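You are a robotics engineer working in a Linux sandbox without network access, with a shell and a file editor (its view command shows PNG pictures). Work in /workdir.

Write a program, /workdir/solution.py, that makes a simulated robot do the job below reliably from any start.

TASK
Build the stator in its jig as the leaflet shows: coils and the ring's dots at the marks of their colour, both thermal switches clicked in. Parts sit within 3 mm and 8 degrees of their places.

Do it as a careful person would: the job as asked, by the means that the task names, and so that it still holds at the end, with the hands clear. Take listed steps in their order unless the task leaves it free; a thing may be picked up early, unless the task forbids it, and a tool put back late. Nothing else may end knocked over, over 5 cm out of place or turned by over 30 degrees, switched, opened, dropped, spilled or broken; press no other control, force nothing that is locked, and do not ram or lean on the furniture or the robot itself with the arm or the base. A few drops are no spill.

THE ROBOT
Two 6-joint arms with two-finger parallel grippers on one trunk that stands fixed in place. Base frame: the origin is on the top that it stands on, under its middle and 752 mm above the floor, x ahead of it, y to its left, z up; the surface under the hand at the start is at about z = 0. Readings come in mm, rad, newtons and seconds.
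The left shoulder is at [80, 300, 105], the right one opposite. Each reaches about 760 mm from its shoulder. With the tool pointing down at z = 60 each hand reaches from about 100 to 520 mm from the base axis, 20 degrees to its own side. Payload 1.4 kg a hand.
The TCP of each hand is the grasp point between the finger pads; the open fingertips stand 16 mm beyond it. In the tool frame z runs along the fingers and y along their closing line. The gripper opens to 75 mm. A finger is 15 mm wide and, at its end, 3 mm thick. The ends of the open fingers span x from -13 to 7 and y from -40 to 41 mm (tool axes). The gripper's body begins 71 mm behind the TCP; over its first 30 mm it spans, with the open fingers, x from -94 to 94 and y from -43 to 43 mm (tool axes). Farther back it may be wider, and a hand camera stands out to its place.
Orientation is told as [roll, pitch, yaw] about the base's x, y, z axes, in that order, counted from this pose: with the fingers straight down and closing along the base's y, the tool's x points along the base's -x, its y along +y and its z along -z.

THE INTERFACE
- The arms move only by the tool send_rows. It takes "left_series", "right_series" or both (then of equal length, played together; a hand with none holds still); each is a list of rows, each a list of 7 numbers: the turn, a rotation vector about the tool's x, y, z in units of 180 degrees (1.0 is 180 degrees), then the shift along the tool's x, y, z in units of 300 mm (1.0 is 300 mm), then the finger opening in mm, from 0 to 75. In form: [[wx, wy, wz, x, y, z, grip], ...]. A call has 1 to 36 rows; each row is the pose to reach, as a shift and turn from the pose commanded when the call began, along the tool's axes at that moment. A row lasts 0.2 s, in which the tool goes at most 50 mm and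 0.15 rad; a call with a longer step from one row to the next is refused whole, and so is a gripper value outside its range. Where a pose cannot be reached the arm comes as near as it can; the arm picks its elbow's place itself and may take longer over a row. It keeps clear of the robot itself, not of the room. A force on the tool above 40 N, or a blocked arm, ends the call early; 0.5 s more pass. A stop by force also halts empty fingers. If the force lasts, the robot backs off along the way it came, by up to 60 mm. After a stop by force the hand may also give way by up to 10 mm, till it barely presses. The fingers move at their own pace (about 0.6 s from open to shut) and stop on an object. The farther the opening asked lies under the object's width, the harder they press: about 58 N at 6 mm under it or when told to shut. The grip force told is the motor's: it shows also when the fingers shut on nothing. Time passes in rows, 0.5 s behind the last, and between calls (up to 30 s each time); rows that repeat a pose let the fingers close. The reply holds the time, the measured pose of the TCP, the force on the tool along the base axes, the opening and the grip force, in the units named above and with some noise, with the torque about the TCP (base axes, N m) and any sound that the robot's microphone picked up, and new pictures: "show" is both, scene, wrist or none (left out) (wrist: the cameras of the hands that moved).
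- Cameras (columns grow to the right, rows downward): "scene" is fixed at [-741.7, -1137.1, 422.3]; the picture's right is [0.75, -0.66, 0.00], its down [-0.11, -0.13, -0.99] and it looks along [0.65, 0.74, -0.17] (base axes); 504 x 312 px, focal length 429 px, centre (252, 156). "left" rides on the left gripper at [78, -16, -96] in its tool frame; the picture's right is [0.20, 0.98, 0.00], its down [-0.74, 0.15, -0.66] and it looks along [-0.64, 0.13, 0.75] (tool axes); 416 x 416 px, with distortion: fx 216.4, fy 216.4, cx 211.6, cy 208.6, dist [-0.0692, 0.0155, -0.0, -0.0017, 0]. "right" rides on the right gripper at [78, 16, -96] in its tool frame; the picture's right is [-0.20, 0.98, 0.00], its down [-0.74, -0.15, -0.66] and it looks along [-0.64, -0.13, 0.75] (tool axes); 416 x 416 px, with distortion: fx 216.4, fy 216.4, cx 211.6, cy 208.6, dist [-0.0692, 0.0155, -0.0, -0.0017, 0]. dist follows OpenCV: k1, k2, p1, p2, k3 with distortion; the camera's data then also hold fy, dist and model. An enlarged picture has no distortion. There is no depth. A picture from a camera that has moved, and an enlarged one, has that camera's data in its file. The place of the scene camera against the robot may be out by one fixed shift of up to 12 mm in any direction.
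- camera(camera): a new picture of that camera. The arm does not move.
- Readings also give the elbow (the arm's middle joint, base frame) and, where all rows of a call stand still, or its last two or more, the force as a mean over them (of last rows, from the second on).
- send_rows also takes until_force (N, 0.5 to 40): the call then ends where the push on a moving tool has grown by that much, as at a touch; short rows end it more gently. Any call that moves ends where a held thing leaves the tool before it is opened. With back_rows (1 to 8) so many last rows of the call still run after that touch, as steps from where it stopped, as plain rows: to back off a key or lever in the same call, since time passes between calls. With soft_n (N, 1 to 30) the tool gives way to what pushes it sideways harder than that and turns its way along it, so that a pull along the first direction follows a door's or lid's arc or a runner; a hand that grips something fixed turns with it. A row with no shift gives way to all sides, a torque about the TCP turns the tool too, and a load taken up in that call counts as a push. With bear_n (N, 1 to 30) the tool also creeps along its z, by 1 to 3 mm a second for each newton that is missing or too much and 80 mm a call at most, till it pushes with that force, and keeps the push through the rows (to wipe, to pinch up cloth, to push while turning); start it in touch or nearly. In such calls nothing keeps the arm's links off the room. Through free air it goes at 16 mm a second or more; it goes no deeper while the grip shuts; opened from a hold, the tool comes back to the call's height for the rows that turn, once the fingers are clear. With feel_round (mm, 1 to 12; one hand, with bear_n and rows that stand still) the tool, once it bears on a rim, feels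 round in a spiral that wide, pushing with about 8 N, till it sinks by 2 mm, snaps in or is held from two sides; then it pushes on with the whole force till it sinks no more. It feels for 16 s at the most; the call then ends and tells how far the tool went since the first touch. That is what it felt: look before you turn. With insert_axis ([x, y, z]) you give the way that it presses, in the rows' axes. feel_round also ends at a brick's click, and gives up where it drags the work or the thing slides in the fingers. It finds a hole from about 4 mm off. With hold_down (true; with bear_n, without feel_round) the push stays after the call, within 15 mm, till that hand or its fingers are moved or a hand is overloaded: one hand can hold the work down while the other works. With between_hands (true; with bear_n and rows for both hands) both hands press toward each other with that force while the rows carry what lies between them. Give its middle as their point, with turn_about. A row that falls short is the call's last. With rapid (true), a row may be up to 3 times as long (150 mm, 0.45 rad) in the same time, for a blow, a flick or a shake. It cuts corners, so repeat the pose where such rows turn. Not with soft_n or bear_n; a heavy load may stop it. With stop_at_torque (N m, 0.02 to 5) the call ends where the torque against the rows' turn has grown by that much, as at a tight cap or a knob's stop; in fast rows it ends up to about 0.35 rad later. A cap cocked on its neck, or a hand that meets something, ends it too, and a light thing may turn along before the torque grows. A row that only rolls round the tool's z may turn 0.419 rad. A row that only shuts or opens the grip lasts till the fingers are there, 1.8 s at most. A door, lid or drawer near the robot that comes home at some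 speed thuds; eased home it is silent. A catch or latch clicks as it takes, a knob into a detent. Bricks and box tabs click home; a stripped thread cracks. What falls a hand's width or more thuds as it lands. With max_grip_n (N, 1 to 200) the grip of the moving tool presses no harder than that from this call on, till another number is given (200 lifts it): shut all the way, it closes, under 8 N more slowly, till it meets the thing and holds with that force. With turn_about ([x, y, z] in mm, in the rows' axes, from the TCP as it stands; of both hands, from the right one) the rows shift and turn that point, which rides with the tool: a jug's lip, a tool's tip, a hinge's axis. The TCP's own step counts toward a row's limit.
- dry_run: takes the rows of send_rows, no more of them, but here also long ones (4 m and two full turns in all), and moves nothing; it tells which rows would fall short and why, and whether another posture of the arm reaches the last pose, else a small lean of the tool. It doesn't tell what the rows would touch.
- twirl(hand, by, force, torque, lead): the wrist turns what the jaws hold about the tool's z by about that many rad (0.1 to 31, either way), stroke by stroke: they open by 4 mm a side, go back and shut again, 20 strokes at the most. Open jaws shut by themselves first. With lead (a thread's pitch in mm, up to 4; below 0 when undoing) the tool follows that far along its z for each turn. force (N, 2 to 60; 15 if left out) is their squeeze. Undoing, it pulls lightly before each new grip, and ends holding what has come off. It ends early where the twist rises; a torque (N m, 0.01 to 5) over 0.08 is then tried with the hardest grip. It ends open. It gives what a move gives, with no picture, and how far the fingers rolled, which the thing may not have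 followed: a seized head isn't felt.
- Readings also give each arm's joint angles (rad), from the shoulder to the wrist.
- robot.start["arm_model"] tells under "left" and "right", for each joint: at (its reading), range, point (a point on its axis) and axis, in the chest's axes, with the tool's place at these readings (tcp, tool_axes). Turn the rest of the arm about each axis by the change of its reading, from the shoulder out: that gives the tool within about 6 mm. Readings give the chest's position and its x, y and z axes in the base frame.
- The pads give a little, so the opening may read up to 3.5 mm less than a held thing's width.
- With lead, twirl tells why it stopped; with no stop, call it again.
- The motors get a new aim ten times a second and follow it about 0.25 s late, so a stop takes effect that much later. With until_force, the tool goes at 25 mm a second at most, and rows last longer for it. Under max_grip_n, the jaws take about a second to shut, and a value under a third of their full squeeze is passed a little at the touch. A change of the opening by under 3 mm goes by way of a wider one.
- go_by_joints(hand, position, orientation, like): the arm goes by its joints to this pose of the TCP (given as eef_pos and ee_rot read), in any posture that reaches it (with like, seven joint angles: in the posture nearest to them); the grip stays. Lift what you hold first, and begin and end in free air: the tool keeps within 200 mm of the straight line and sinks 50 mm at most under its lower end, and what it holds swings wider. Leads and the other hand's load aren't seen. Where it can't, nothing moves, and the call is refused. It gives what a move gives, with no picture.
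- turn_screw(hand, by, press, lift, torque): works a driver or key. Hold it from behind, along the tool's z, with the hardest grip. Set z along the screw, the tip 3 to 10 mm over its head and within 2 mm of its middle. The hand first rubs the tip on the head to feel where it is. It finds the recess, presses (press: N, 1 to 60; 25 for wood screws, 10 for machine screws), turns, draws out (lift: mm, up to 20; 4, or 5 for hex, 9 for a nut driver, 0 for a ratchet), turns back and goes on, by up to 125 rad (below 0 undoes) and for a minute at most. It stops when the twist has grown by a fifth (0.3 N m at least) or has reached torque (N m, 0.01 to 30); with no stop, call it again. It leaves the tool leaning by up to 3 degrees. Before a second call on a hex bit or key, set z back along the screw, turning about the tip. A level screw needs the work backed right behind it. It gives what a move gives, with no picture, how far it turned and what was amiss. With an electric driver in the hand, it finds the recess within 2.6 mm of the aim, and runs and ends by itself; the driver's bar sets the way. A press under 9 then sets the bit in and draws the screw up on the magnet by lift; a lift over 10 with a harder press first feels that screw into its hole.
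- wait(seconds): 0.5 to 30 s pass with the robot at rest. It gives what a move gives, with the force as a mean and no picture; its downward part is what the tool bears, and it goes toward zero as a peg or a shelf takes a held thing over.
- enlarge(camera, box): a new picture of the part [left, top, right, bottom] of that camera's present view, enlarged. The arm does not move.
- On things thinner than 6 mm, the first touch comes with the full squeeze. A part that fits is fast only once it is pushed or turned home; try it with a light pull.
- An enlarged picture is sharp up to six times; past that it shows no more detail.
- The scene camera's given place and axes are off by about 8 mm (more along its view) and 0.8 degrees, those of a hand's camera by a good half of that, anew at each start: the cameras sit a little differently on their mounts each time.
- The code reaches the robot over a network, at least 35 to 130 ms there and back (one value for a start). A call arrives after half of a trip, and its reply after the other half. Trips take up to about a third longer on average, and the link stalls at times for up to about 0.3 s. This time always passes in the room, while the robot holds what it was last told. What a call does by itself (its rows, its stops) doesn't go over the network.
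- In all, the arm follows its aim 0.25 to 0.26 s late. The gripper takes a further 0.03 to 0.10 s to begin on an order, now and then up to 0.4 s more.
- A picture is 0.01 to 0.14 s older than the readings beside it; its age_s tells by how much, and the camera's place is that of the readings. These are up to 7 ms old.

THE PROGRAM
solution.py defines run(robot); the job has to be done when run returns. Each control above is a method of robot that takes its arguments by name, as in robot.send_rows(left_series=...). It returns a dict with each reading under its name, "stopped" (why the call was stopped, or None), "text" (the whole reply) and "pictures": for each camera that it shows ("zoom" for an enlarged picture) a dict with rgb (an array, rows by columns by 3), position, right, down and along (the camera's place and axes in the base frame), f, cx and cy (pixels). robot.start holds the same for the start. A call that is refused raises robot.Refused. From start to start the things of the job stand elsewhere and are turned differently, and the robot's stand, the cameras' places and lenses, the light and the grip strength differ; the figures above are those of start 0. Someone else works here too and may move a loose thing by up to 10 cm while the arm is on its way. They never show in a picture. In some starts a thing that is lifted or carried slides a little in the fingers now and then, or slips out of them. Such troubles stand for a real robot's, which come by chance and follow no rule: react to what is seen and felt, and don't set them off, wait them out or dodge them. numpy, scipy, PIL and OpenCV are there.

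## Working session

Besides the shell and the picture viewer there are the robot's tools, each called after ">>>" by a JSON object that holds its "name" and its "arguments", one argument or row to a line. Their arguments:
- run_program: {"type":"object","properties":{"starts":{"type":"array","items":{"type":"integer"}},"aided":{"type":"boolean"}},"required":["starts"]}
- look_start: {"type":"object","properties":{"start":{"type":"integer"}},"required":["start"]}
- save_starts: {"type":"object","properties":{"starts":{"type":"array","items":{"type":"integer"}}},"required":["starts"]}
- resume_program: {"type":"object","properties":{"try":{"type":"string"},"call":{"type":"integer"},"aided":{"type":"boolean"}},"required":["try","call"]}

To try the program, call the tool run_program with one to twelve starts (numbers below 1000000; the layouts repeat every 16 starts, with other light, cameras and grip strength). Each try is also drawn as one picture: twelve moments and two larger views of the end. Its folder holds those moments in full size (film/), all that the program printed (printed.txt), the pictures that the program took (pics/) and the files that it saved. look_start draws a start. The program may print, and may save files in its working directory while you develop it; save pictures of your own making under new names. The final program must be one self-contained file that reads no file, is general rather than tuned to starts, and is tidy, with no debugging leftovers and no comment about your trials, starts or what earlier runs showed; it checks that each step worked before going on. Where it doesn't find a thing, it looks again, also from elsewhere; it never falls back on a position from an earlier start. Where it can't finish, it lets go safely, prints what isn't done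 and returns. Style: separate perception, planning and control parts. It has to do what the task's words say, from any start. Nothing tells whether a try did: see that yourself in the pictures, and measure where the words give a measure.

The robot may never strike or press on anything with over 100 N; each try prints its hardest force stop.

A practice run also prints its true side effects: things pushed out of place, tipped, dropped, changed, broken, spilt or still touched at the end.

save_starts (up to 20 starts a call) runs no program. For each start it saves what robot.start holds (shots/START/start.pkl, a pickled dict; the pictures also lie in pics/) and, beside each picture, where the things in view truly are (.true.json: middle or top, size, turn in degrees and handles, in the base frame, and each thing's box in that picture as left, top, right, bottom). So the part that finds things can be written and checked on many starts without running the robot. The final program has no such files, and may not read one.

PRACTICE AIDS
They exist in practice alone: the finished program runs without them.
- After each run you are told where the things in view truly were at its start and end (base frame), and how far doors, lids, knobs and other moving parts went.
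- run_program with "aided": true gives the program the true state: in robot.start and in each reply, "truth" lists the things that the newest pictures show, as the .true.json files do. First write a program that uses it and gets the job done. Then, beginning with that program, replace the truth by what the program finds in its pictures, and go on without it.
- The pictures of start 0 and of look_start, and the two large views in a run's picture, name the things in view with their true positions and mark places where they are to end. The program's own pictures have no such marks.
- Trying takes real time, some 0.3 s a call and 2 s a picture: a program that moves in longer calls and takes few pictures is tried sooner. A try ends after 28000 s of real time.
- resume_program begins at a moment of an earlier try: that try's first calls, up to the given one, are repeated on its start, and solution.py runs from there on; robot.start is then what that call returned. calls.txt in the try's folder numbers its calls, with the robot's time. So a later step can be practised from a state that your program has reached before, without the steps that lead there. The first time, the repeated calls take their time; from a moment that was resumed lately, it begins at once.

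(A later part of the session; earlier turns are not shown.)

View /workdir/pics/m.png

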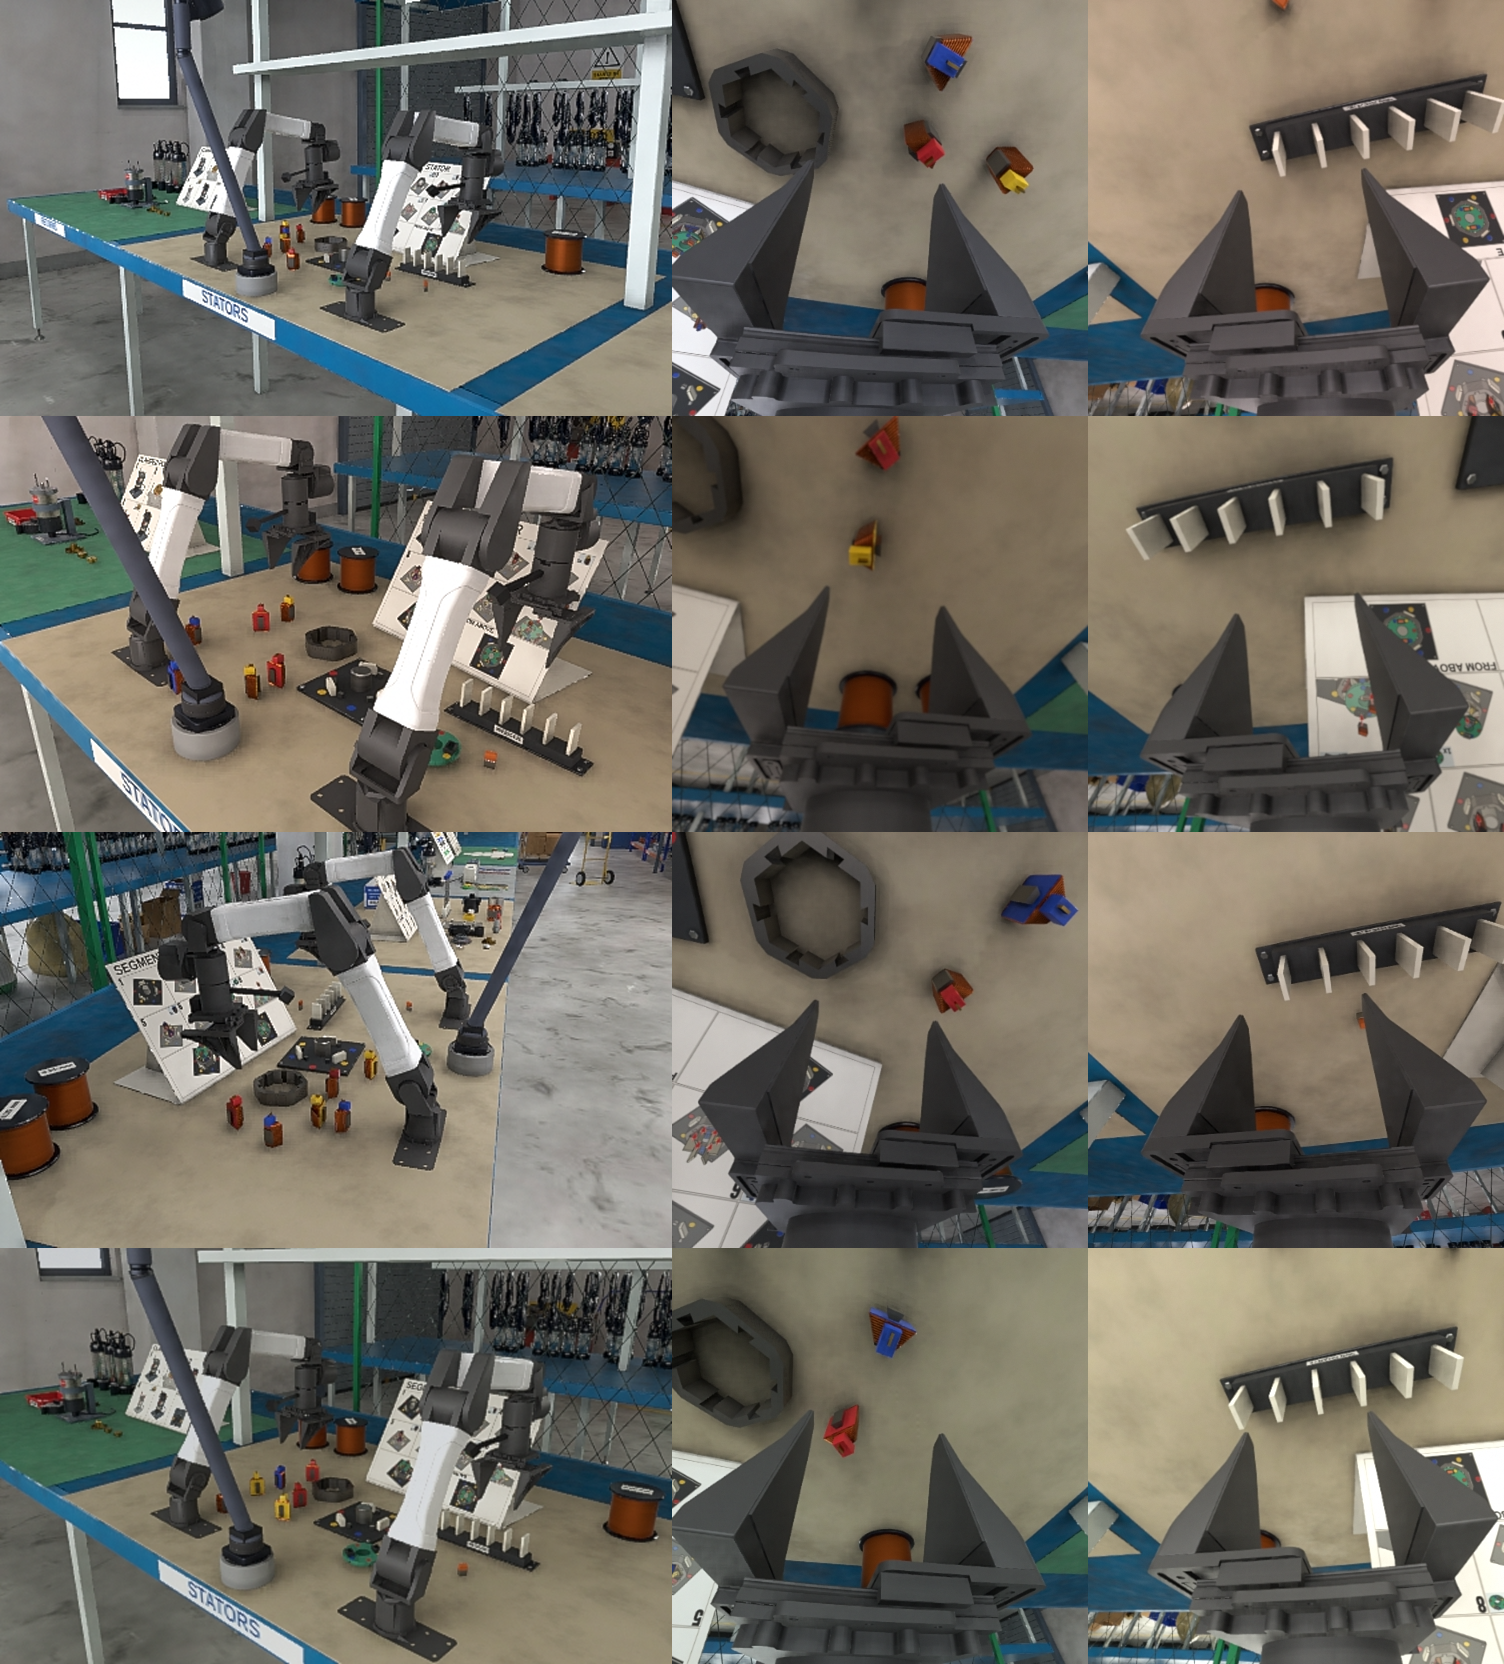

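```bash
cd /workdir; python3 - <<'E'
import pickle,numpy as np,cv2
ims=[]
for s in range(4,16):
    d=pickle.load(open(f'shots/{s}/start.pkl','rb'))
    p=d['pictures']
    im=p['scene']['rgb'].copy()
    cv2.putText(im,str(s),(5,20),0,0.7,(255,255,0),2)
    ims.append(im)
    print(s,p['scene']['position'],p['scene']['f'],p['left']['f'],p['right']['f'],p['left']['dist'],d['left_eef_pos'],d['right_eef_pos'],d['chest position'], d['arm_model']['left']['point'][0])
rows=[np.hstack(ims[i:i+3]) for i in range(0,12,3)]
cv2.imwrite('pics/m.png',np.vstack(rows)[:,:,::-1])
E
```

```text
4 [-555.7  429.2  371.7] 401.2 216.4 216.4 [-0.0692  0.0155 -0.     -0.0017  0.    ] [304.8, 295.7, 129.4] [396.8, -295.9, 124.5] [-0.2, -0.0, 105.1] [60.0, 300.0, -40.9]
5 [ -306.  -1369.7   487.9] 428.6 216.4 216.4 [-0.0692  0.0155 -0.     -0.0017  0.    ] [397.5, 295.7, 121.1] [398.8, -295.5, 124.2] [-0.0, -0.2, 105.0] [60.0, 300.0, -40.9]
6 [ 94.8 848.7 472.9] 428.6 216.4 216.4 [-0.0692  0.0155 -0.     -0.0017  0.    ] [395.7, 295.3, 120.5] [396.8, -295.5, 124.0] [-0.1, 0.1, 105.2] [60.0, 300.0, -40.9]
7 [-1143.4  1671.6   495.3] 428.6 216.4 216.4 [-0.0692  0.0155 -0.     -0.0017  0.    ] [396.9, 295.8, 121.5] [396.6, -295.6, 124.3] [0.0, 0.1, 105.0] [60.0, 300.0, -40.9]
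8 [-714.9 -683.3  586.2] 428.6 216.4 216.4 [-0.0692  0.0155 -0.     -0.0017  0.    ] [398.0, 295.3, 114.9] [397.4, -295.4, 124.5] [0.1, 0.0, 104.9] [60.0, 300.0, -40.9]
9 [-705.9 -787.2  573.7] 428.6 216.4 216.4 [-0.0692  0.0155 -0.     -0.0017  0.    ] [396.2, 296.1, 121.0] [397.0, -295.7, 124.4] [-0.1, 0.1, 104.9] [60.0, 300.0, -40.9]
10 [ -464.1 -1331.5   505.2] 428.6 216.4 216.4 [-0.0692  0.0155 -0.     -0.0017  0.    ] [396.5, 295.3, 120.5] [396.6, -294.9, 124.0] [-0.1, -0.1, 105.0] [60.0, 300.0, -40.9]
11 [   89.1 -1159.2   378.1] 428.6 216.4 216.4 [-0.0692  0.0155 -0.     -0.0017  0.    ] [396.3, 295.4, 122.1] [392.9, -295.6, 125.7] [-0.0, -0.0, 105.1] [60.0, 300.0, -40.9]
12 [-201.7  720.7 1021.2] 428.6 216.4 216.4 [-0.0692  0.0155 -0.     -0.0017  0.    ] [395.9, 295.4, 121.2] [396.0, -295.7, 124.5] [0.0, -0.0, 104.8] [60.0, 300.0, -40.9]
13 [-532.9  714.9  327. ] 428.6 216.4 216.4 [-0.0692  0.0155 -0.     -0.0017  0.    ] [397.6, 295.5, 113.7] [397.7, -295.7, 124.1] [-0.1, 0.1, 105.0] [60.0, 300.0, -40.9]
14 [  694.4 -1010.2   336.1] 428.6 216.4 216.4 [-0.0692  0.0155 -0.     -0.0017  0.    ] [304.7, 295.6, 122.5] [396.6, -296.0, 124.0] [-0.1, -0.2, 104.9] [60.0, 300.0, -40.9]
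15 [-181.3 1229.   438.9] 428.6 216.4 216.4 [-0.0692  0.0155 -0.     -0.0017  0.    ] [392.8, 295.7, 121.4] [396.4, -295.4, 124.4] [0.1, 0.0, 105.0] [60.0, 300.0, -40.9]
```

View /workdir/pics/m.png

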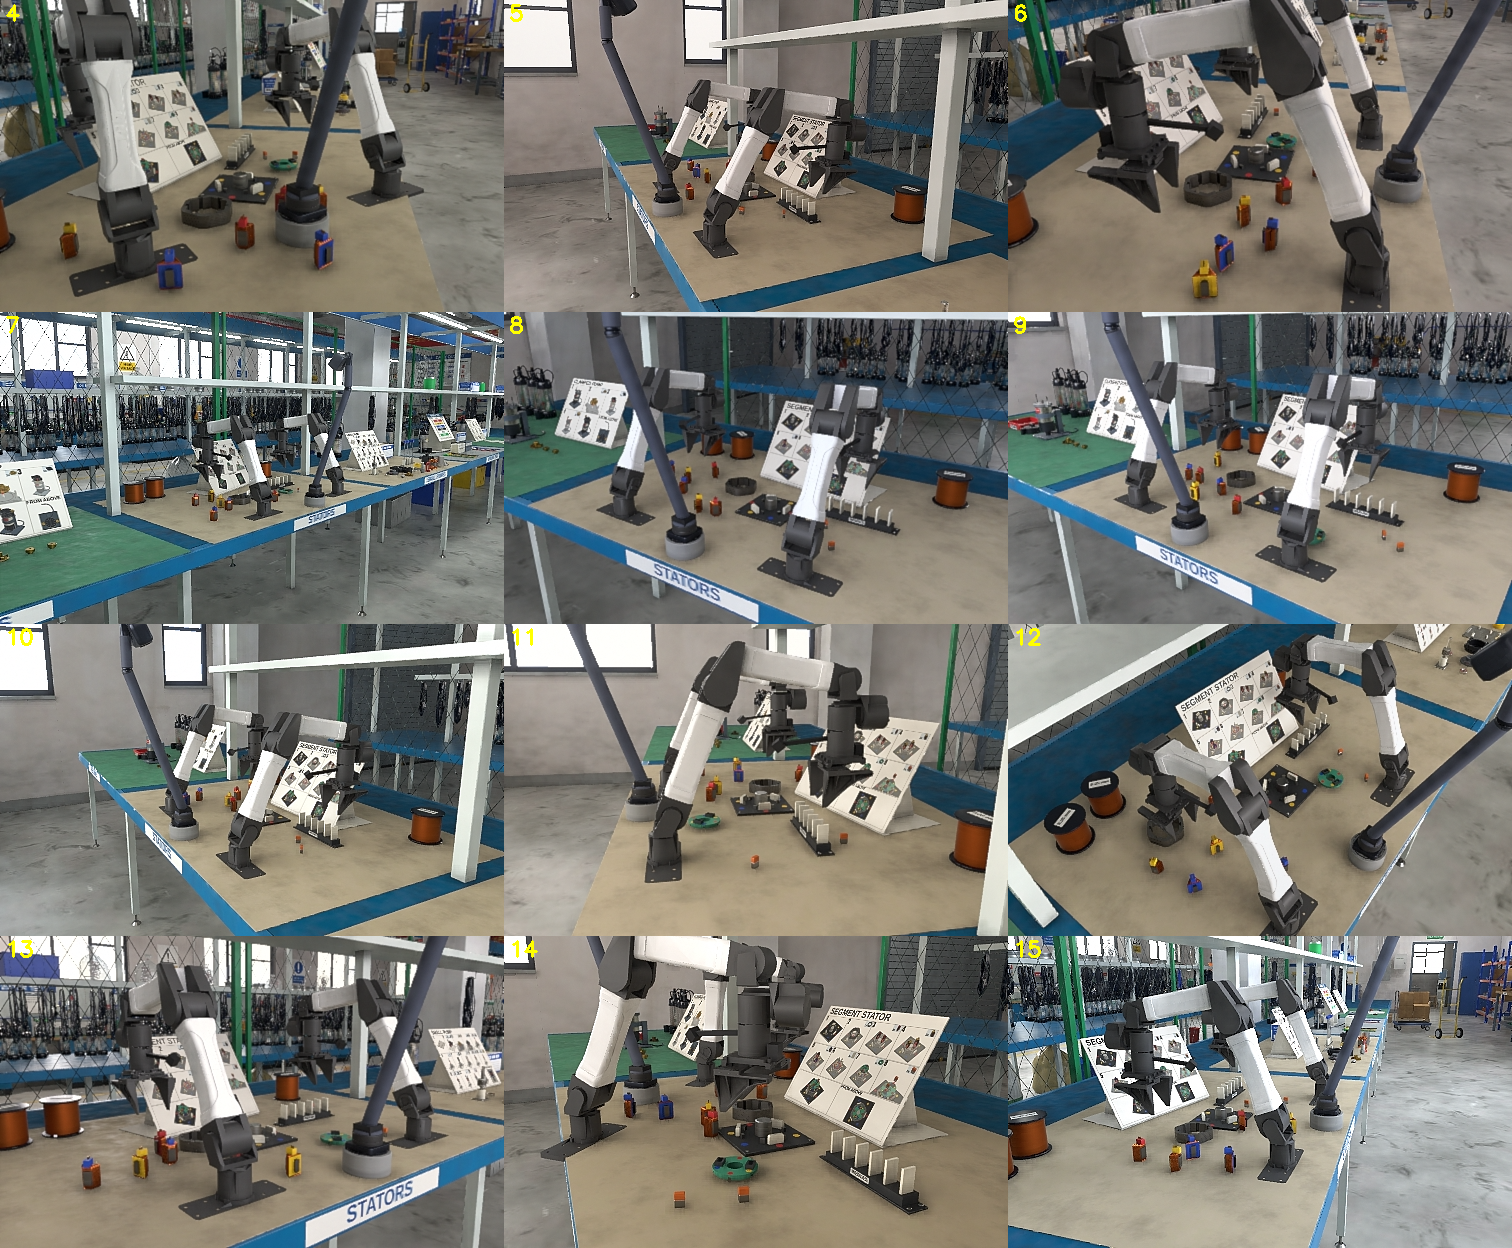

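```bash
cd /workdir; cat > solution.py <<'E'
import numpy as np, time
def run(robot):
    print([m for m in dir(robot) if not m.startswith('__')])
    print(robot.start.keys())
    for box in [(275,65,440,215),(295,70,365,130),(350,80,440,145),(285,110,360,165),(340,130,425,185),(280,145,410,210),(200,155,290,225),(195,210,265,280),(310,200,425,280),(115,145,220,210)]:
        t=time.time()
        r=robot.enlarge(camera='scene',box=list(box))
        print(r['text'], {k:(v.shape if k=='rgb' else v) for k,v in r['pictures']['zoom'].items()},time.time()-t)
    print(robot.start.get('truth'))
E
```

```text
(no output)
```

>>> {"name": "run_program", "arguments": {
  "starts": [14],
  "aided": true
}}

```text
start 14: the program ran to its end; ended at 1 s after 10 calls; force stops 0; side effects: none; picture: runs/003_start14/film.png
truly, at the start (base frame, mm): stator yoke middle [341.0, -19.0, 14.0], turned -39.0 degrees; red coil middle [306.0, -192.0, 32.0], turned 160.0 degrees; slot wedge middle [587.0, -233.0, 33.0], turned 45.0 degrees; slot wedge middle [612.0, -259.0, 33.0], turned 45.0 degrees; blue coil middle [148.0, -121.0, 32.0], turned -46.0 degrees; slot wedge middle [638.0, -284.0, 33.0], turned 45.0 degrees; red coil middle [313.0, 148.0, 32.0], turned 155.0 degrees; slot wedge middle [663.0, -310.0, 33.0], turned 45.0 degrees; yellow coil middle [271.0, -132.0, 32.0], turned 117.0 degrees; slot wedge middle [689.0, -335.0, 33.0], turned 45.0 degrees; blue coil middle [58.0, -137.0, 32.0], turned 22.0 degrees; slot wedge middle [714.0, -361.0, 33.0], turned 45.0 degrees; link ring middle [425.0, -351.0, 12.0], turned -83.0 degrees; thermal switch middle [475.0, -440.0, 12.0], turned -148.0 degrees; thermal switch middle [389.0, -488.0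, 12.0], turned 26.0 degrees; wire spool middle [424.0, 382.0, 50.0], turned -80.0 degrees
truly, at the end (base frame, mm): stator yoke middle [341.0, -19.0, 14.0], turned -39.0 degrees; red coil middle [306.0, -192.0, 32.0], turned 160.0 degrees; slot wedge middle [587.0, -233.0, 33.0], turned 45.0 degrees; yellow coil middle [189.0, 120.0, 32.0], turned -3.0 degrees; slot wedge middle [612.0, -259.0, 33.0], turned 45.0 degrees; blue coil middle [148.0, -121.0, 32.0], turned -46.0 degrees; slot wedge middle [638.0, -284.0, 33.0], turned 45.0 degrees; red coil middle [313.0, 148.0, 32.0], turned 155.0 degrees; slot wedge middle [663.0, -310.0, 33.0], turned 45.0 degrees; yellow coil middle [271.0, -132.0, 32.0], turned 117.0 degrees; slot wedge middle [689.0, -335.0, 33.0], turned 45.0 degrees; blue coil middle [58.0, -137.0, 32.0], turned 22.0 degrees; slot wedge middle [714.0, -361.0, 33.0], turned 45.0 degrees; link ring middle [425.0, -351.0, 12.0], turned -83.0 degrees; thermal switch middle [475.0, -440.0, 12.0], turned -148.0 degrees; thermal switch middle [389.0, -488.0, 12.0], turned 26.0 degrees
80 times; it has an f, cx and cy of its own {'position': array([  694.4, -1010.2,   336.1]), 'right': array([0.9433, 0.3319, 0.    ]), 'down': array([ 0.0855, -0.2432, -0.9662]), 'along': array([-0.3207,  0.9114, -0.2578]), 'f': 2057.3, 'cx': 657.6, 'cy': 52.8, 'age_s': 0.1, 'rgb': (312, 504, 3)} 0.3112344741821289
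[{'name': 'stator yoke', 'centre': [341.0, -19.0, 14.0], 'size': [102.0, 110.0, 28.0], 'yaw': -39.0, 'tilt': 0, 'foot_top_z': [0.0, 28.0]}, {'name': 'red coil', 'centre': [306.0, -192.0, 32.0], 'size': [26.0, 39.0, 63.0], 'yaw': 160.0, 'tilt': 0, 'foot_top_z': [0.0, 63.0]}, {'name': 'slot wedge', 'centre': [587.0, -233.0, 33.0], 'size': [24.0, 5.0, 58.0], 'yaw': 45.0, 'tilt': 0, 'foot_top_z': [4.0, 62.0]}, {'name': 'slot wedge', 'centre': [612.0, -259.0, 33.0], 'size': [24.0, 5.0, 58.0], 'yaw': 45.0, 'tilt': 0, 'foot_top_z': [4.0, 62.0]}, {'name': 'blue coil', 'centre': [148.0, -121.0, 32.0], 'size': [26.0, 39.0, 63.0], 'yaw': -46.0, 'tilt': 0, 'foot_top_z': [0.0, 63.0]}, {'name': 'slot wedge', 'centre': [638.0, -284.0, 33.0], 'size': [24.0, 5.0, 58.0], 'yaw': 45.0, 'tilt': 0, 'foot_top_z': [4.0, 62.0]}, {'name': 'red coil', 'centre': [313.0, 148.0, 32.0], 'size': [26.0, 39.0, 63.0], 'yaw': 155.0, 'tilt': 0, 'foot_top_z': [0.0, 63.0]}, {'name': 'slot wedge', 'centre': [663.0, -310.0, 33.0], 'size': [24.0, 5.0, 58.0], 'yaw': 45.0, 'tilt': 0, 'foot_top_z': [4.0, 62.0]}, {'name': 'yellow coil', 'centre': [271.0, -132.0, 32.0], 'size': [26.0, 39.0, 63.0], 'yaw': 117.0, 'tilt': 0, 'foot_top_z': [0.0, 63.0]}, {'name': 'slot wedge', 'centre': [689.0, -335.0, 33.0], 'size': [24.0, 5.0, 58.0], 'yaw': 45.0, 'tilt': 0, 'foot_top_z': [4.0, 62.0]}, {'name': 'blue coil', 'centre': [58.0, -137.0, 32.0], 'size': [26.0, 39.0, 63.0], 'yaw': 22.0, 'tilt': 0, 'foot_top_z': [0.0, 63.0]}, {'name': 'slot wedge', 'centre': [714.0, -361.0, 33.0], 'size': [24.0, 5.0, 58.0], 'yaw': 45.0, 'tilt': 0, 'foot_top_z': [4.0, 62.0]}, {'name': 'link ring', 'centre': [425.0, -351.0, 12.0], 'size': [82.0, 82.0, 24.0], 'yaw': -83.0, 'tilt': 0, 'foot_top_z': [0.0, 24.0]}, {'name': 'thermal switch', 'centre': [475.0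, -440.0, 12.0], 'size': [16.0, 8.0, 24.0], 'yaw': -148.0, 'tilt': 0, 'foot_top_z': [0.0, 24.0]}, {'name': 'thermal switch', 'centre': [389.0, -488.0, 12.0], 'size': [16.0, 8.0, 24.0], 'yaw': 26.0, 'tilt': 0, 'foot_top_z': [0.0, 24.0]}, {'name': 'wire spool', 'centre': [424.0, 382.0, 50.0], 'size': [108.0, 108.0, 100.0], 'yaw': -80.0, 'tilt': 0, 'foot_top_z': [0.0, 100.0]}]
```

```bash
cd /workdir; ls runs/003_start14/ runs/003_start14/pics; head -c 1500 runs/003_start14/printed.txt; cat runs/003_start14/calls.txt; cat > mont.py <<'E'
import sys,cv2,numpy as np
def mont(files,out,cols=3,scale=1.0,label=True):
    ims=[cv2.imread(f) if isinstance(f,str) else f for f in files]
    ims=[cv2.resize(i,None,fx=scale,fy=scale,interpolation=cv2.INTER_CUBIC if scale>1 else cv2.INTER_AREA) for i in ims]
    H=max(i.shape[0] for i in ims);W=max(i.shape[1] for i in ims)
    rows=(len(ims)+cols-1)//cols
    M=np.zeros((rows*H,cols*W,3),np.uint8)
    for k,i in enumerate(ims):
        y,x=(k//cols)*H,(k%cols)*W
        M[y:y+i.shape[0],x:x+i.shape[1]]=i
        if label and isinstance(files[k],str): cv2.putText(M,files[k].split('/')[-1][:-4],(x+3,y+14),0,0.45,(0,255,255),1)
    cv2.imwrite(out,M)
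if __name__=='__main__':
    mont(sys.argv[3:],'pics/m.png',int(sys.argv[1]),float(sys.argv[2]))
E
python3 mont.py 2 1.5 $(ls runs/003_start14/pics/*zoom*.png | head -6)
```

```text
runs/003_start14/:
calls.txt
film
film.png
pics
printed.txt
solution.py

runs/003_start14/pics:
000_left.json
000_left.png
000_right.json
000_right.png
000_scene.json
000_scene.png
001_zoom.json
001_zoom.png
002_zoom.json
002_zoom.png
003_zoom.json
003_zoom.png
004_zoom.json
004_zoom.png
005_zoom.json
005_zoom.png
006_zoom.json
006_zoom.png
007_zoom.json
007_zoom.png
008_zoom.json
008_zoom.png
009_zoom.json
009_zoom.png
010_zoom.json
010_zoom.png
['Refused', '_answer', '_n', 'start']
dict_keys(['stopped', 'text', 't', 'left_eef_pos', 'left_ee_rot', 'left_contact_force', 'left_wrist_torque', 'left_width', 'left_finger_force', 'left_joint angles', 'left_elbow', 'right_eef_pos', 'right_ee_rot', 'right_contact_force', 'right_wrist_torque', 'right_width', 'right_finger_force', 'right_joint angles', 'right_elbow', 'chest position', 'chest axes', 'truth', 'pictures', 'arm_model'])
2.08 times; it has an f, cx and cy of its own {'position': array([  694.4, -1010.2,   336.1]), 'right': array([0.9433, 0.3319, 0.    ]), 'down': array([ 0.0855, -0.2432, -0.9662]), 'along': array([-0.3207,  0.9114, -0.2578]), 'f': 891.5, 'cx': 32.6, 'cy': 189.3, 'age_s': 0.043, 'rgb': (312, 504, 3)} 0.44911646842956543
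5.20 times; it has an f, cx and cy of its own {'position': array([  694.4, -1010.2,   336.1]), 'right': array([0.9433, 0.3319, 0.    ]), 'down': array([ 0.0855, -0.2432, -0.9662]), 'along': array([-0.3207,  0.9114, -0.2578]), 'f': 2228.8, 'cx': -153.6, 'cy': 447.2, 'age_s': 0.076, 'rgb': (312, 504, 3)} 0.3178894519805908
4.80 times; it has an f, cx and cy of its own {'position': array([  694.4, -1010.2,   336.1]), 'right': array([0.9433, 0.3319, 0.    ]), 'down': array([ 0.0855, -0.2432, -0.9662]), 'along': array([-0.3207,  0.9114, -0.2578]), 'f': 2057.3, 'cx': -434.4, 'cy': 364.8, 'age_s': 0.089, 'rgb': (312, 504, 3)} 0.2912483215332031
5.67 times; it has an f, cx and cy of its own {'position': array([  694.4, -1010.2,   336.1]), 'r1 0.1 s enlarge
2 0.2 s enlarge
3 0.3 s enlarge
4 0.4 s enlarge
5 0.5 s enlarge
6 0.6 s enlarge
7 0.7 s enlarge
8 0.8 s enlarge
9 0.8 s enlarge
10 0.9 s enlarge
```

View /workdir/pics/m.png

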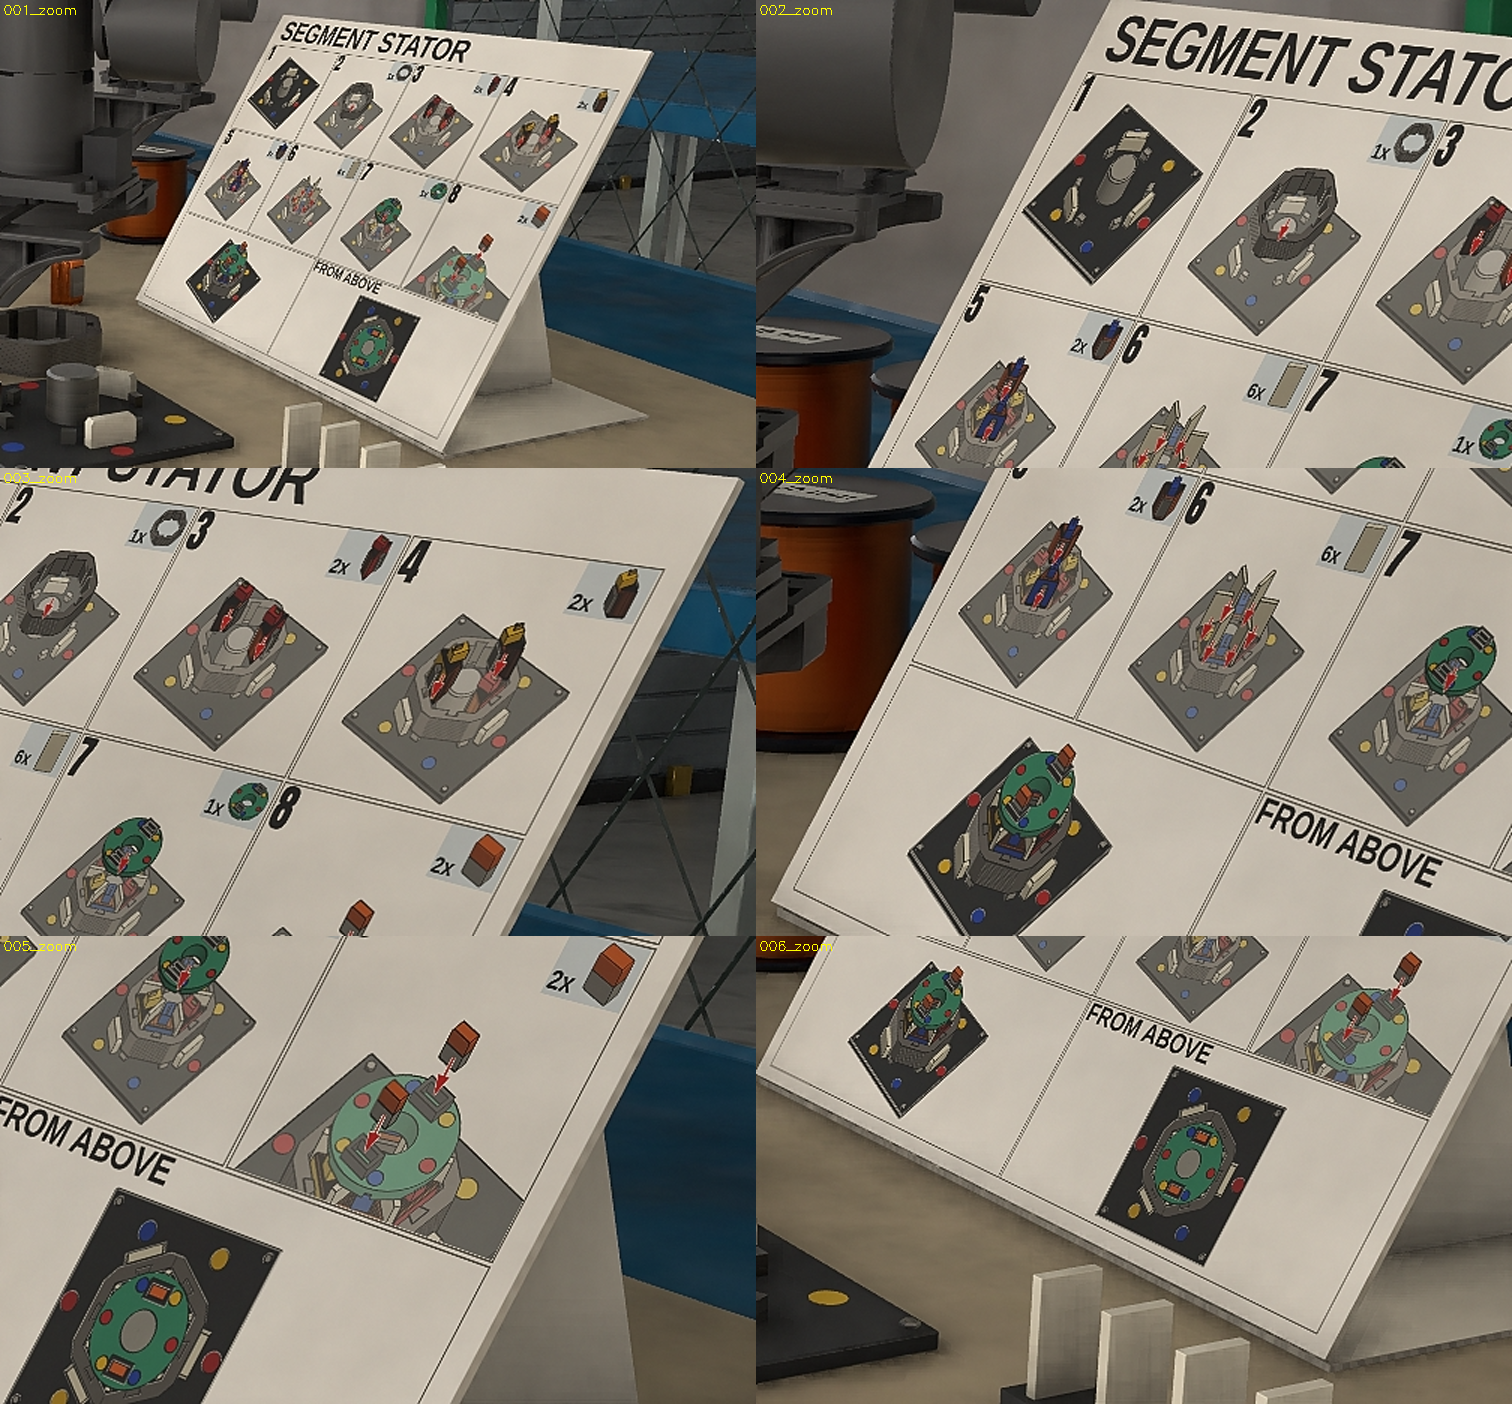

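```bash
cd /workdir; python3 mont.py 2 1.5 $(ls runs/003_start14/pics/*zoom*.png | tail -4)
```

```text
(no output)
```

View /workdir/pics/m.png

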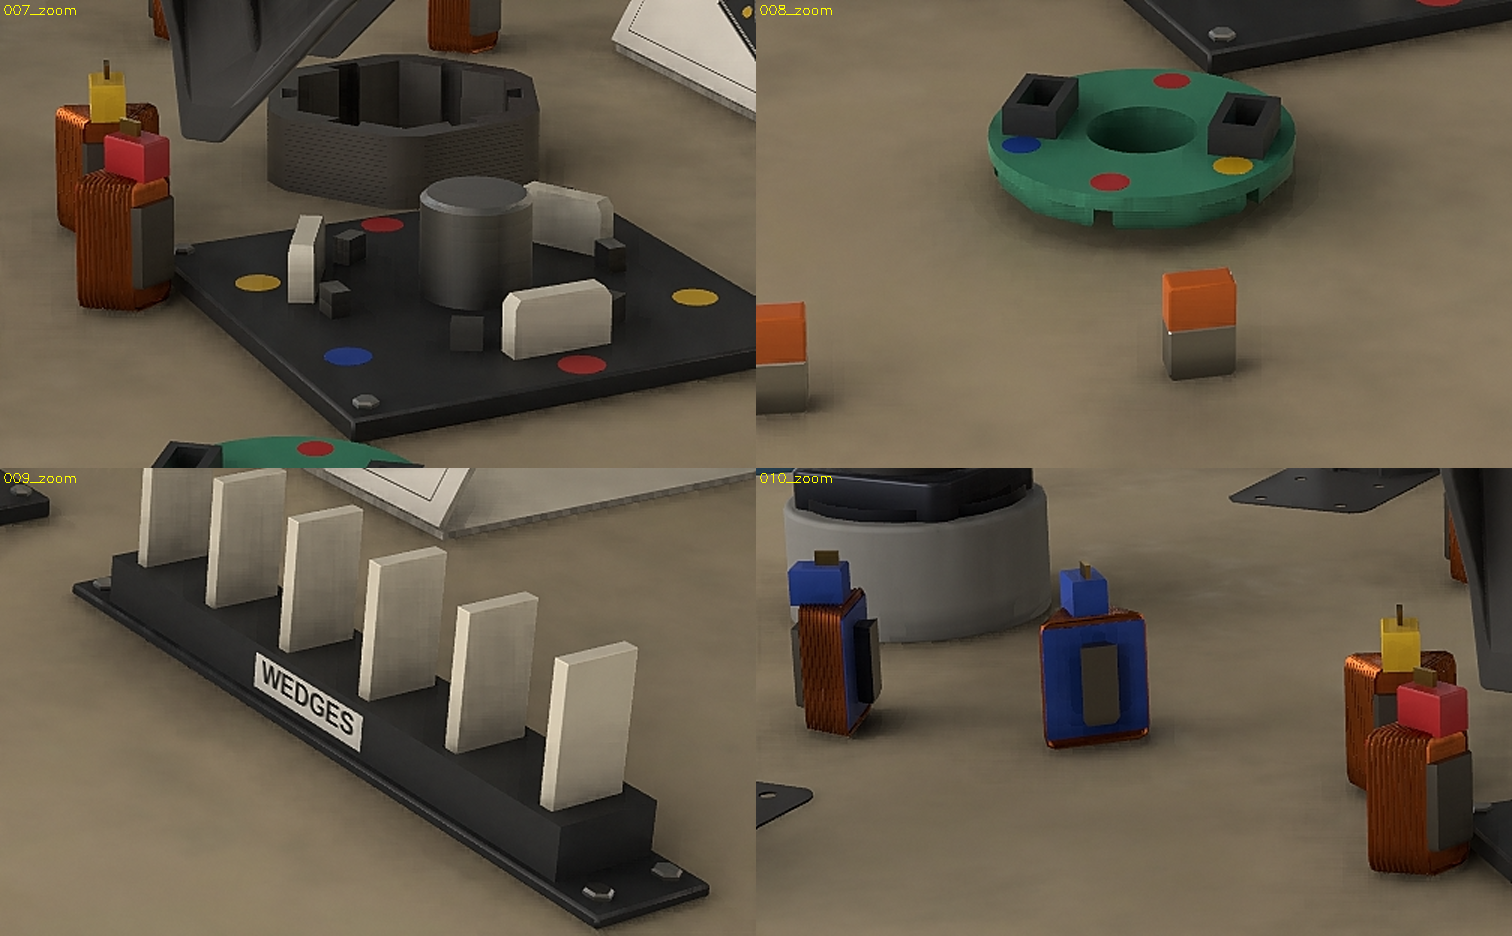

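View /workdir/runs/003_start14/film.png

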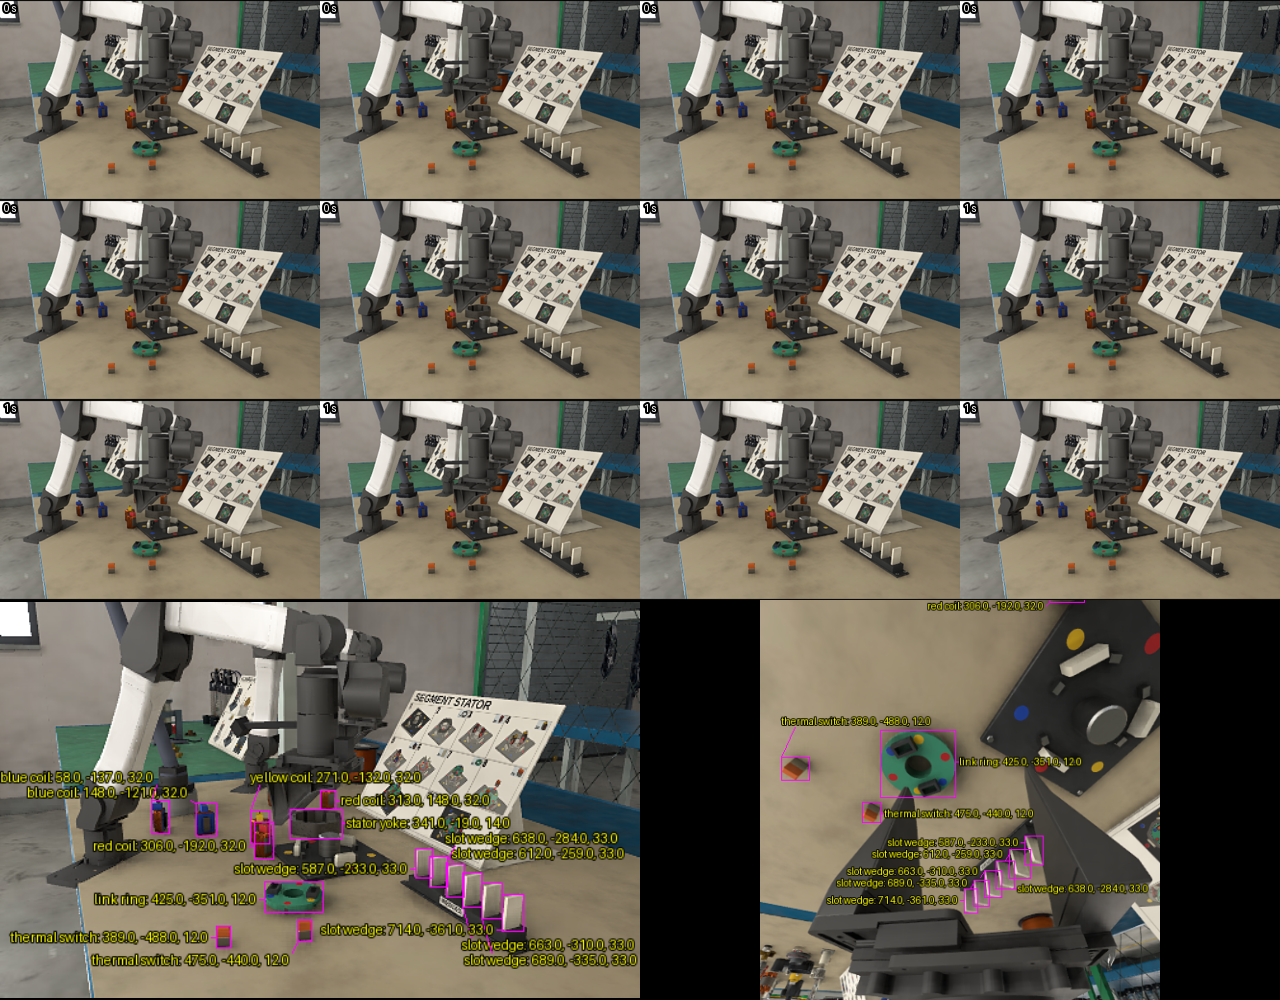

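```bash
mkdir -p /workdir/dev; cd /workdir; cat > dev/base.py <<'E'
import numpy as np, time, pickle, os
from scipy.spatial.transform import Rotation as Rot
R0=np.diag([-1.,1,-1])
def T_(R,p):
    T=np.eye(4);T[:3,:3]=R;T[:3,3]=p;return T
def pose(p,rpy): return T_(Rot.from_euler('xyz',rpy).as_matrix()@R0,p)
def rpy(T): return Rot.from_matrix(T[:3,:3]@R0).as_euler('xyz')
def inv(T): return T_(T[:3,:3].T,-T[:3,:3].T@T[:3,3])
class Log:
    def __init__(s,robot): s.r=robot; s.start=robot.start; s.log=[('start',{},robot.start,0,{})]; s.Refused=robot.Refused; s.extra={}
    def __getattr__(s,n):
        def f(**k):
            t=time.time(); r=getattr(s.r,n)(**k); s.log.append((n,k,r,time.time()-t,dict(s.extra))); return r
        return f
    def save(s): pickle.dump(s.log,open('log.pkl','wb'))
class Arm:
    def __init__(s,robot,side):
        s.robot=robot;s.side=side;s.r=robot.start;s.cmd=s.read();s.grip=75
    def read(s): return pose(s.r[s.side+'_eef_pos'],s.r[s.side+'_ee_rot'])
    def q(s): return np.delete(s.r[s.side+'_joint angles'],2)
    def rows(s,Ts,grips=None,**k):
        rows=[]
        for i,T in enumerate(Ts):
            D=inv(s.cmd)@T
            rows.append([*(Rot.from_matrix(D[:3,:3]).as_rotvec()/np.pi).tolist(),*(D[:3,3]/300).tolist(),float(s.grip if grips is None else grips[i])])
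        s.robot.extra={'side':s.side,'cmd':Ts[-1]}
        s.r=s.robot.send_rows(**{s.side+'_series':rows},**k); s.cmd=Ts[-1]
        if grips is not None: s.grip=grips[-1]
        if s.r['stopped']: print('STOP',s.r['stopped'])
        return s.r
    def move(s,T,v=40,w=0.12,hold=1,**k):
        D=inv(s.cmd)@T; rv=Rot.from_matrix(D[:3,:3]).as_rotvec()
        n=int(max(1,np.ceil(max(np.linalg.norm(D[:3,3])/v,np.linalg.norm(rv)/w))))
        Ts=[s.cmd@T_(Rot.from_rotvec(rv*i/n).as_matrix(),D[:3,3]*i/n) for i in range(1,n+1)]+[T]*hold
        while len(Ts)>36: s.rows(Ts[:36]);Ts=Ts[36:]
        return s.rows(Ts,**k)
    def joints(s,T):
        s.robot.extra={'side':s.side,'cmd':T}
        s.r=s.robot.go_by_joints(hand=s.side,position=T[:3,3].tolist(),orientation=rpy(T).tolist()); s.cmd=T; return s.r
np.set_printoptions(precision=3,suppress=True,linewidth=200)
E
cat > dev/e1.py <<'E'
def run(robot):
    robot=Log(robot)
    try: go(robot)
    finally: robot.save()
def go(robot):
    print(os.getcwd(),os.path.exists('/workdir/dev'),os.cpu_count())
    L=Arm(robot,'left')
    print(robot.dry_run(left_series=[[0,0,0,0,0,0,75]]))
    print(robot.dry_run(left_series=[[0,0,0,-2,0,0,75]])['text'])
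    r=L.joints(pose([330,200,170],[0,0,-0.5])); print(r['text'])
    def rep(tag=''):
        D=L.read()[:3,3]-L.cmd[:3,3]
        print(tag,'cmd',L.cmd[:3,3],'err',D,'rot',np.degrees(Rot.from_matrix(L.read()[:3,:3]@L.cmd[:3,:3].T).as_rotvec()),'F',L.r['left_contact_force'],L.q(),'t',L.r['t'],round(robot.log[-1][3],2))
    rep()
    r=L.move(pose([310,20,150],[0,0,-0.8]),show='wrist'); print(r['text']); rep()
    for i in range(3):
        L.r=robot.wait(seconds=1); rep('wait')
    for ax in range(3):
        for d in [1]*8+[-1]*14:
            T=L.cmd.copy();T[ax,3]+=d; L.move(T,hold=0); rep('step')
    for p,y in [([310,20,120],-0.8),([290,0,100],0),([290,0,100],-1.6),([290,0,160],-2.4),([250,50,160],-0.8),([330,-30,130],0.5)]:
        L.move(pose(p,[0,0,y]),show='wrist');rep()
        robot.enlarge(camera='left',box=[108,0,316,208])
E
cat dev/base.py dev/e1.py > solution.py
```

```text
(no output)
```

>>> {"name": "run_program", "arguments": {
  "starts": [0],
  "aided": true
}}

```text
start 0: the program ran to its end; ended at 82 s after 85 calls; force stops 0; side effects: none; picture: runs/004_start0/film.png
truly, at the start (base frame, mm): stator yoke middle [411.0, 198.0, 14.0], turned -94.0 degrees; red coil middle [177.0, 90.0, 32.0], turned 35.0 degrees; slot wedge middle [400.0, -130.0, 33.0], turned 0.0 degrees; yellow coil middle [402.0, 425.0, 32.0], turned 76.0 degrees; slot wedge middle [400.0, -166.0, 33.0], turned 0.0 degrees; blue coil middle [204.0, 248.0, 32.0], turned 138.0 degrees; slot wedge middle [400.0, -202.0, 33.0], turned 0.0 degrees; red coil middle [397.0, 333.0, 32.0], turned -31.0 degrees; slot wedge middle [400.0, -238.0, 33.0], turned 0.0 degrees; yellow coil middle [280.0, 263.0, 32.0], turned -1.0 degrees; slot wedge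 middle [400.0, -274.0, 33.0], turned 0.0 degrees; blue coil middle [330.0, 326.0, 32.0], turned 78.0 degrees; slot wedge middle [400.0, -310.0, 33.0], turned 0.0 degrees; link ring middle [188.0, -112.0, 12.0], turned -120.0 degrees; thermal switch middle [293.0, -284.0, 12.0], turned 45.0 degrees; wire spool middle [700.0, -420.0, 50.0], turned -82.0 degrees
truly, at the end (base frame, mm): stator yoke middle [411.0, 198.0, 14.0], turned -94.0 degrees; red coil middle [177.0, 90.0, 32.0], turned 35.0 degrees; slot wedge middle [400.0, -130.0, 33.0], turned 0.0 degrees; yellow coil middle [402.0, 425.0, 32.0], turned 76.0 degrees; slot wedge middle [400.0, -166.0, 33.0], turned 0.0 degrees; blue coil middle [204.0, 248.0, 32.0], turned 138.0 degrees; slot wedge middle [400.0, -202.0, 33.0], turned 0.0 degrees; red coil middle [397.0, 333.0, 32.0], turned -31.0 degrees; slot wedge middle [400.0, -238.0, 33.0], turned 0.0 degrees; yellow coil middle [280.0, 263.0, 32.0], turned -1.0 degrees; slot wedge middle [400.0, -274.0, 33.0], turned 0.0 degrees; blue coil middle [330.0, 326.0, 32.0], turned 78.0 degrees; slot wedge middle [400.0, -310.0, 33.0], turned 0.0 degrees; link ring middle [188.0, -112.0, 12.0], turned -120.0 degrees; thermal switch middle [293.0, -284.0, 12.0], turned 45.0 degrees; leaflet middle [616.0, -20.0, 133.0], turned -98.0 degrees
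2  4.353] F [1.4, -1.1, 0.3] [0.757 0.452 1.15  1.524 1.567 0.033] t 55.6 0.38
step cmd [304.  14. 154.] err [ 2.4 50.6 -2.6] rot [-0.52  -0.296  4.411] F [4.0, -3.5, 1.7] [0.757 0.45  1.162 1.517 1.567 0.033] t 56.5 0.34
step cmd [304.  14. 153.] err [ 2.2 49.9 -2.9] rot [-0.52  -0.296  4.296] F [1.8, -2.5, 1.9] [0.759 0.45  1.168 1.513 1.567 0.033] t 57.4 0.41
step cmd [304.  14. 152.] err [ 2.  49.8 -2.7] rot [-0.52  -0.296  4.296] F [1.9, -0.6, 1.3] [0.759 0.45  1.171 1.51  1.567 0.033] t 58.2 0.37
step cmd [304.  14. 151.] err [ 2.2 49.7 -2.1] rot [-0.52  -0.296  4.296] F [1.4, -1.4, 0.6] [0.759 0.45  1.173 1.508 1.567 0.035] t 59.1 0.54
step cmd [304.  14. 150.] err [ 2.4 49.8 -3.2] rot [-0.481 -0.254  4.296] F [2.1, -1.8, 1.5] [0.757 0.45  1.182 1.501 1.567 0.033] t 59.9 0.37
step cmd [304.  14. 149.] err [ 2.4 49.9 -2.2] rot [-0.481 -0.254  4.296] F [2.1, -1.0, 1.5] [0.757 0.45  1.182 1.501 1.567 0.033] t 60.8 0.34
step cmd [304.  14. 148.] err [ 2.4 49.4 -2.7] rot [-0.481 -0.254  4.296] F [1.1, -1.8, 0.3] [0.759 0.45  1.189 1.494 1.567 0.035] t 61.6 0.35
step cmd [304.  14. 147.] err [ 2.4 49.3 -2.9] rot [-0.481 -0.254  4.296] F [2.1, -2.1, 1.4] [0.759 0.45  1.194 1.489 1.567 0.035] t 62.5 0.35
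step cmd [304.  14. 146.] err [ 2.4 50.3 -2.3] rot [-0.481 -0.254  4.296] F [0.4, -1.3, 0.6] [0.757 0.447 1.201 1.485 1.567 0.033] t 63.3 0.35
step cmd [304.  14. 145.] err [ 2.1 49.3 -2.6] rot [-0.56  -0.337  4.239] F [2.2, -0.9, 0.8] [0.759 0.447 1.206 1.48  1.567 0.035] t 64.3 0.62
step cmd [304.  14. 144.] err [ 2.  49.4 -2. ] rot [-0.56  -0.337  4.239] F [0.9, -1.3, 0.4] [0.759 0.445 1.208 1.478 1.567 0.035] t 65.2 0.33
 cmd [310.  20. 120.] err [ 0.9 47.9 -1.1] rot [-0.441 -0.214  4.526] F [1.7, -1.9, 0.7] [0.742 0.438 1.312 1.382 1.567 0.021] t 66.3 0.99
 cmd [290.   0. 100.] err [ 2.1 47.4 -3.4] rot [-0.29   0.105  3.725] F [2.1, -1.7, 0.9] [0.733 0.387 1.473 1.278 1.566 0.798] t 68.8 1.64
 cmd [290.   0. 100.] err [ 4.2 47.7 -4. ] rot [-0.283 -0.177  5.386] F [1.4, -2.2, 1.1] [ 0.895  0.412  1.442  1.283  1.571 -0.611] t 72.6 2.39
 cmd [290.   0. 160.] err [ 3.4 51.  -6.4] rot [-0.283 -0.122  5.214] F [-1.1, 1.9, -1.1] [ 0.944  0.293  1.374  1.468  1.571 -1.365] t 75.0 1.99
 cmd [250.  50. 160.] err [-1.4 44.1 -2.2] rot [-0.357 -0.372  4.011] F [1.5, -0.9, 1.1] [0.815 0.195 1.48  1.459 1.571 0.087] t 78.9 2.26
 cmd [330. -30. 130.] err [ 2.5 53.1  0.6] rot [-0.474 -0.548  4.067] F [-2.3, 2.2, -1.3] [0.686 0.501 1.173 1.454 1.571 1.255] t 82.2 1.98
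```

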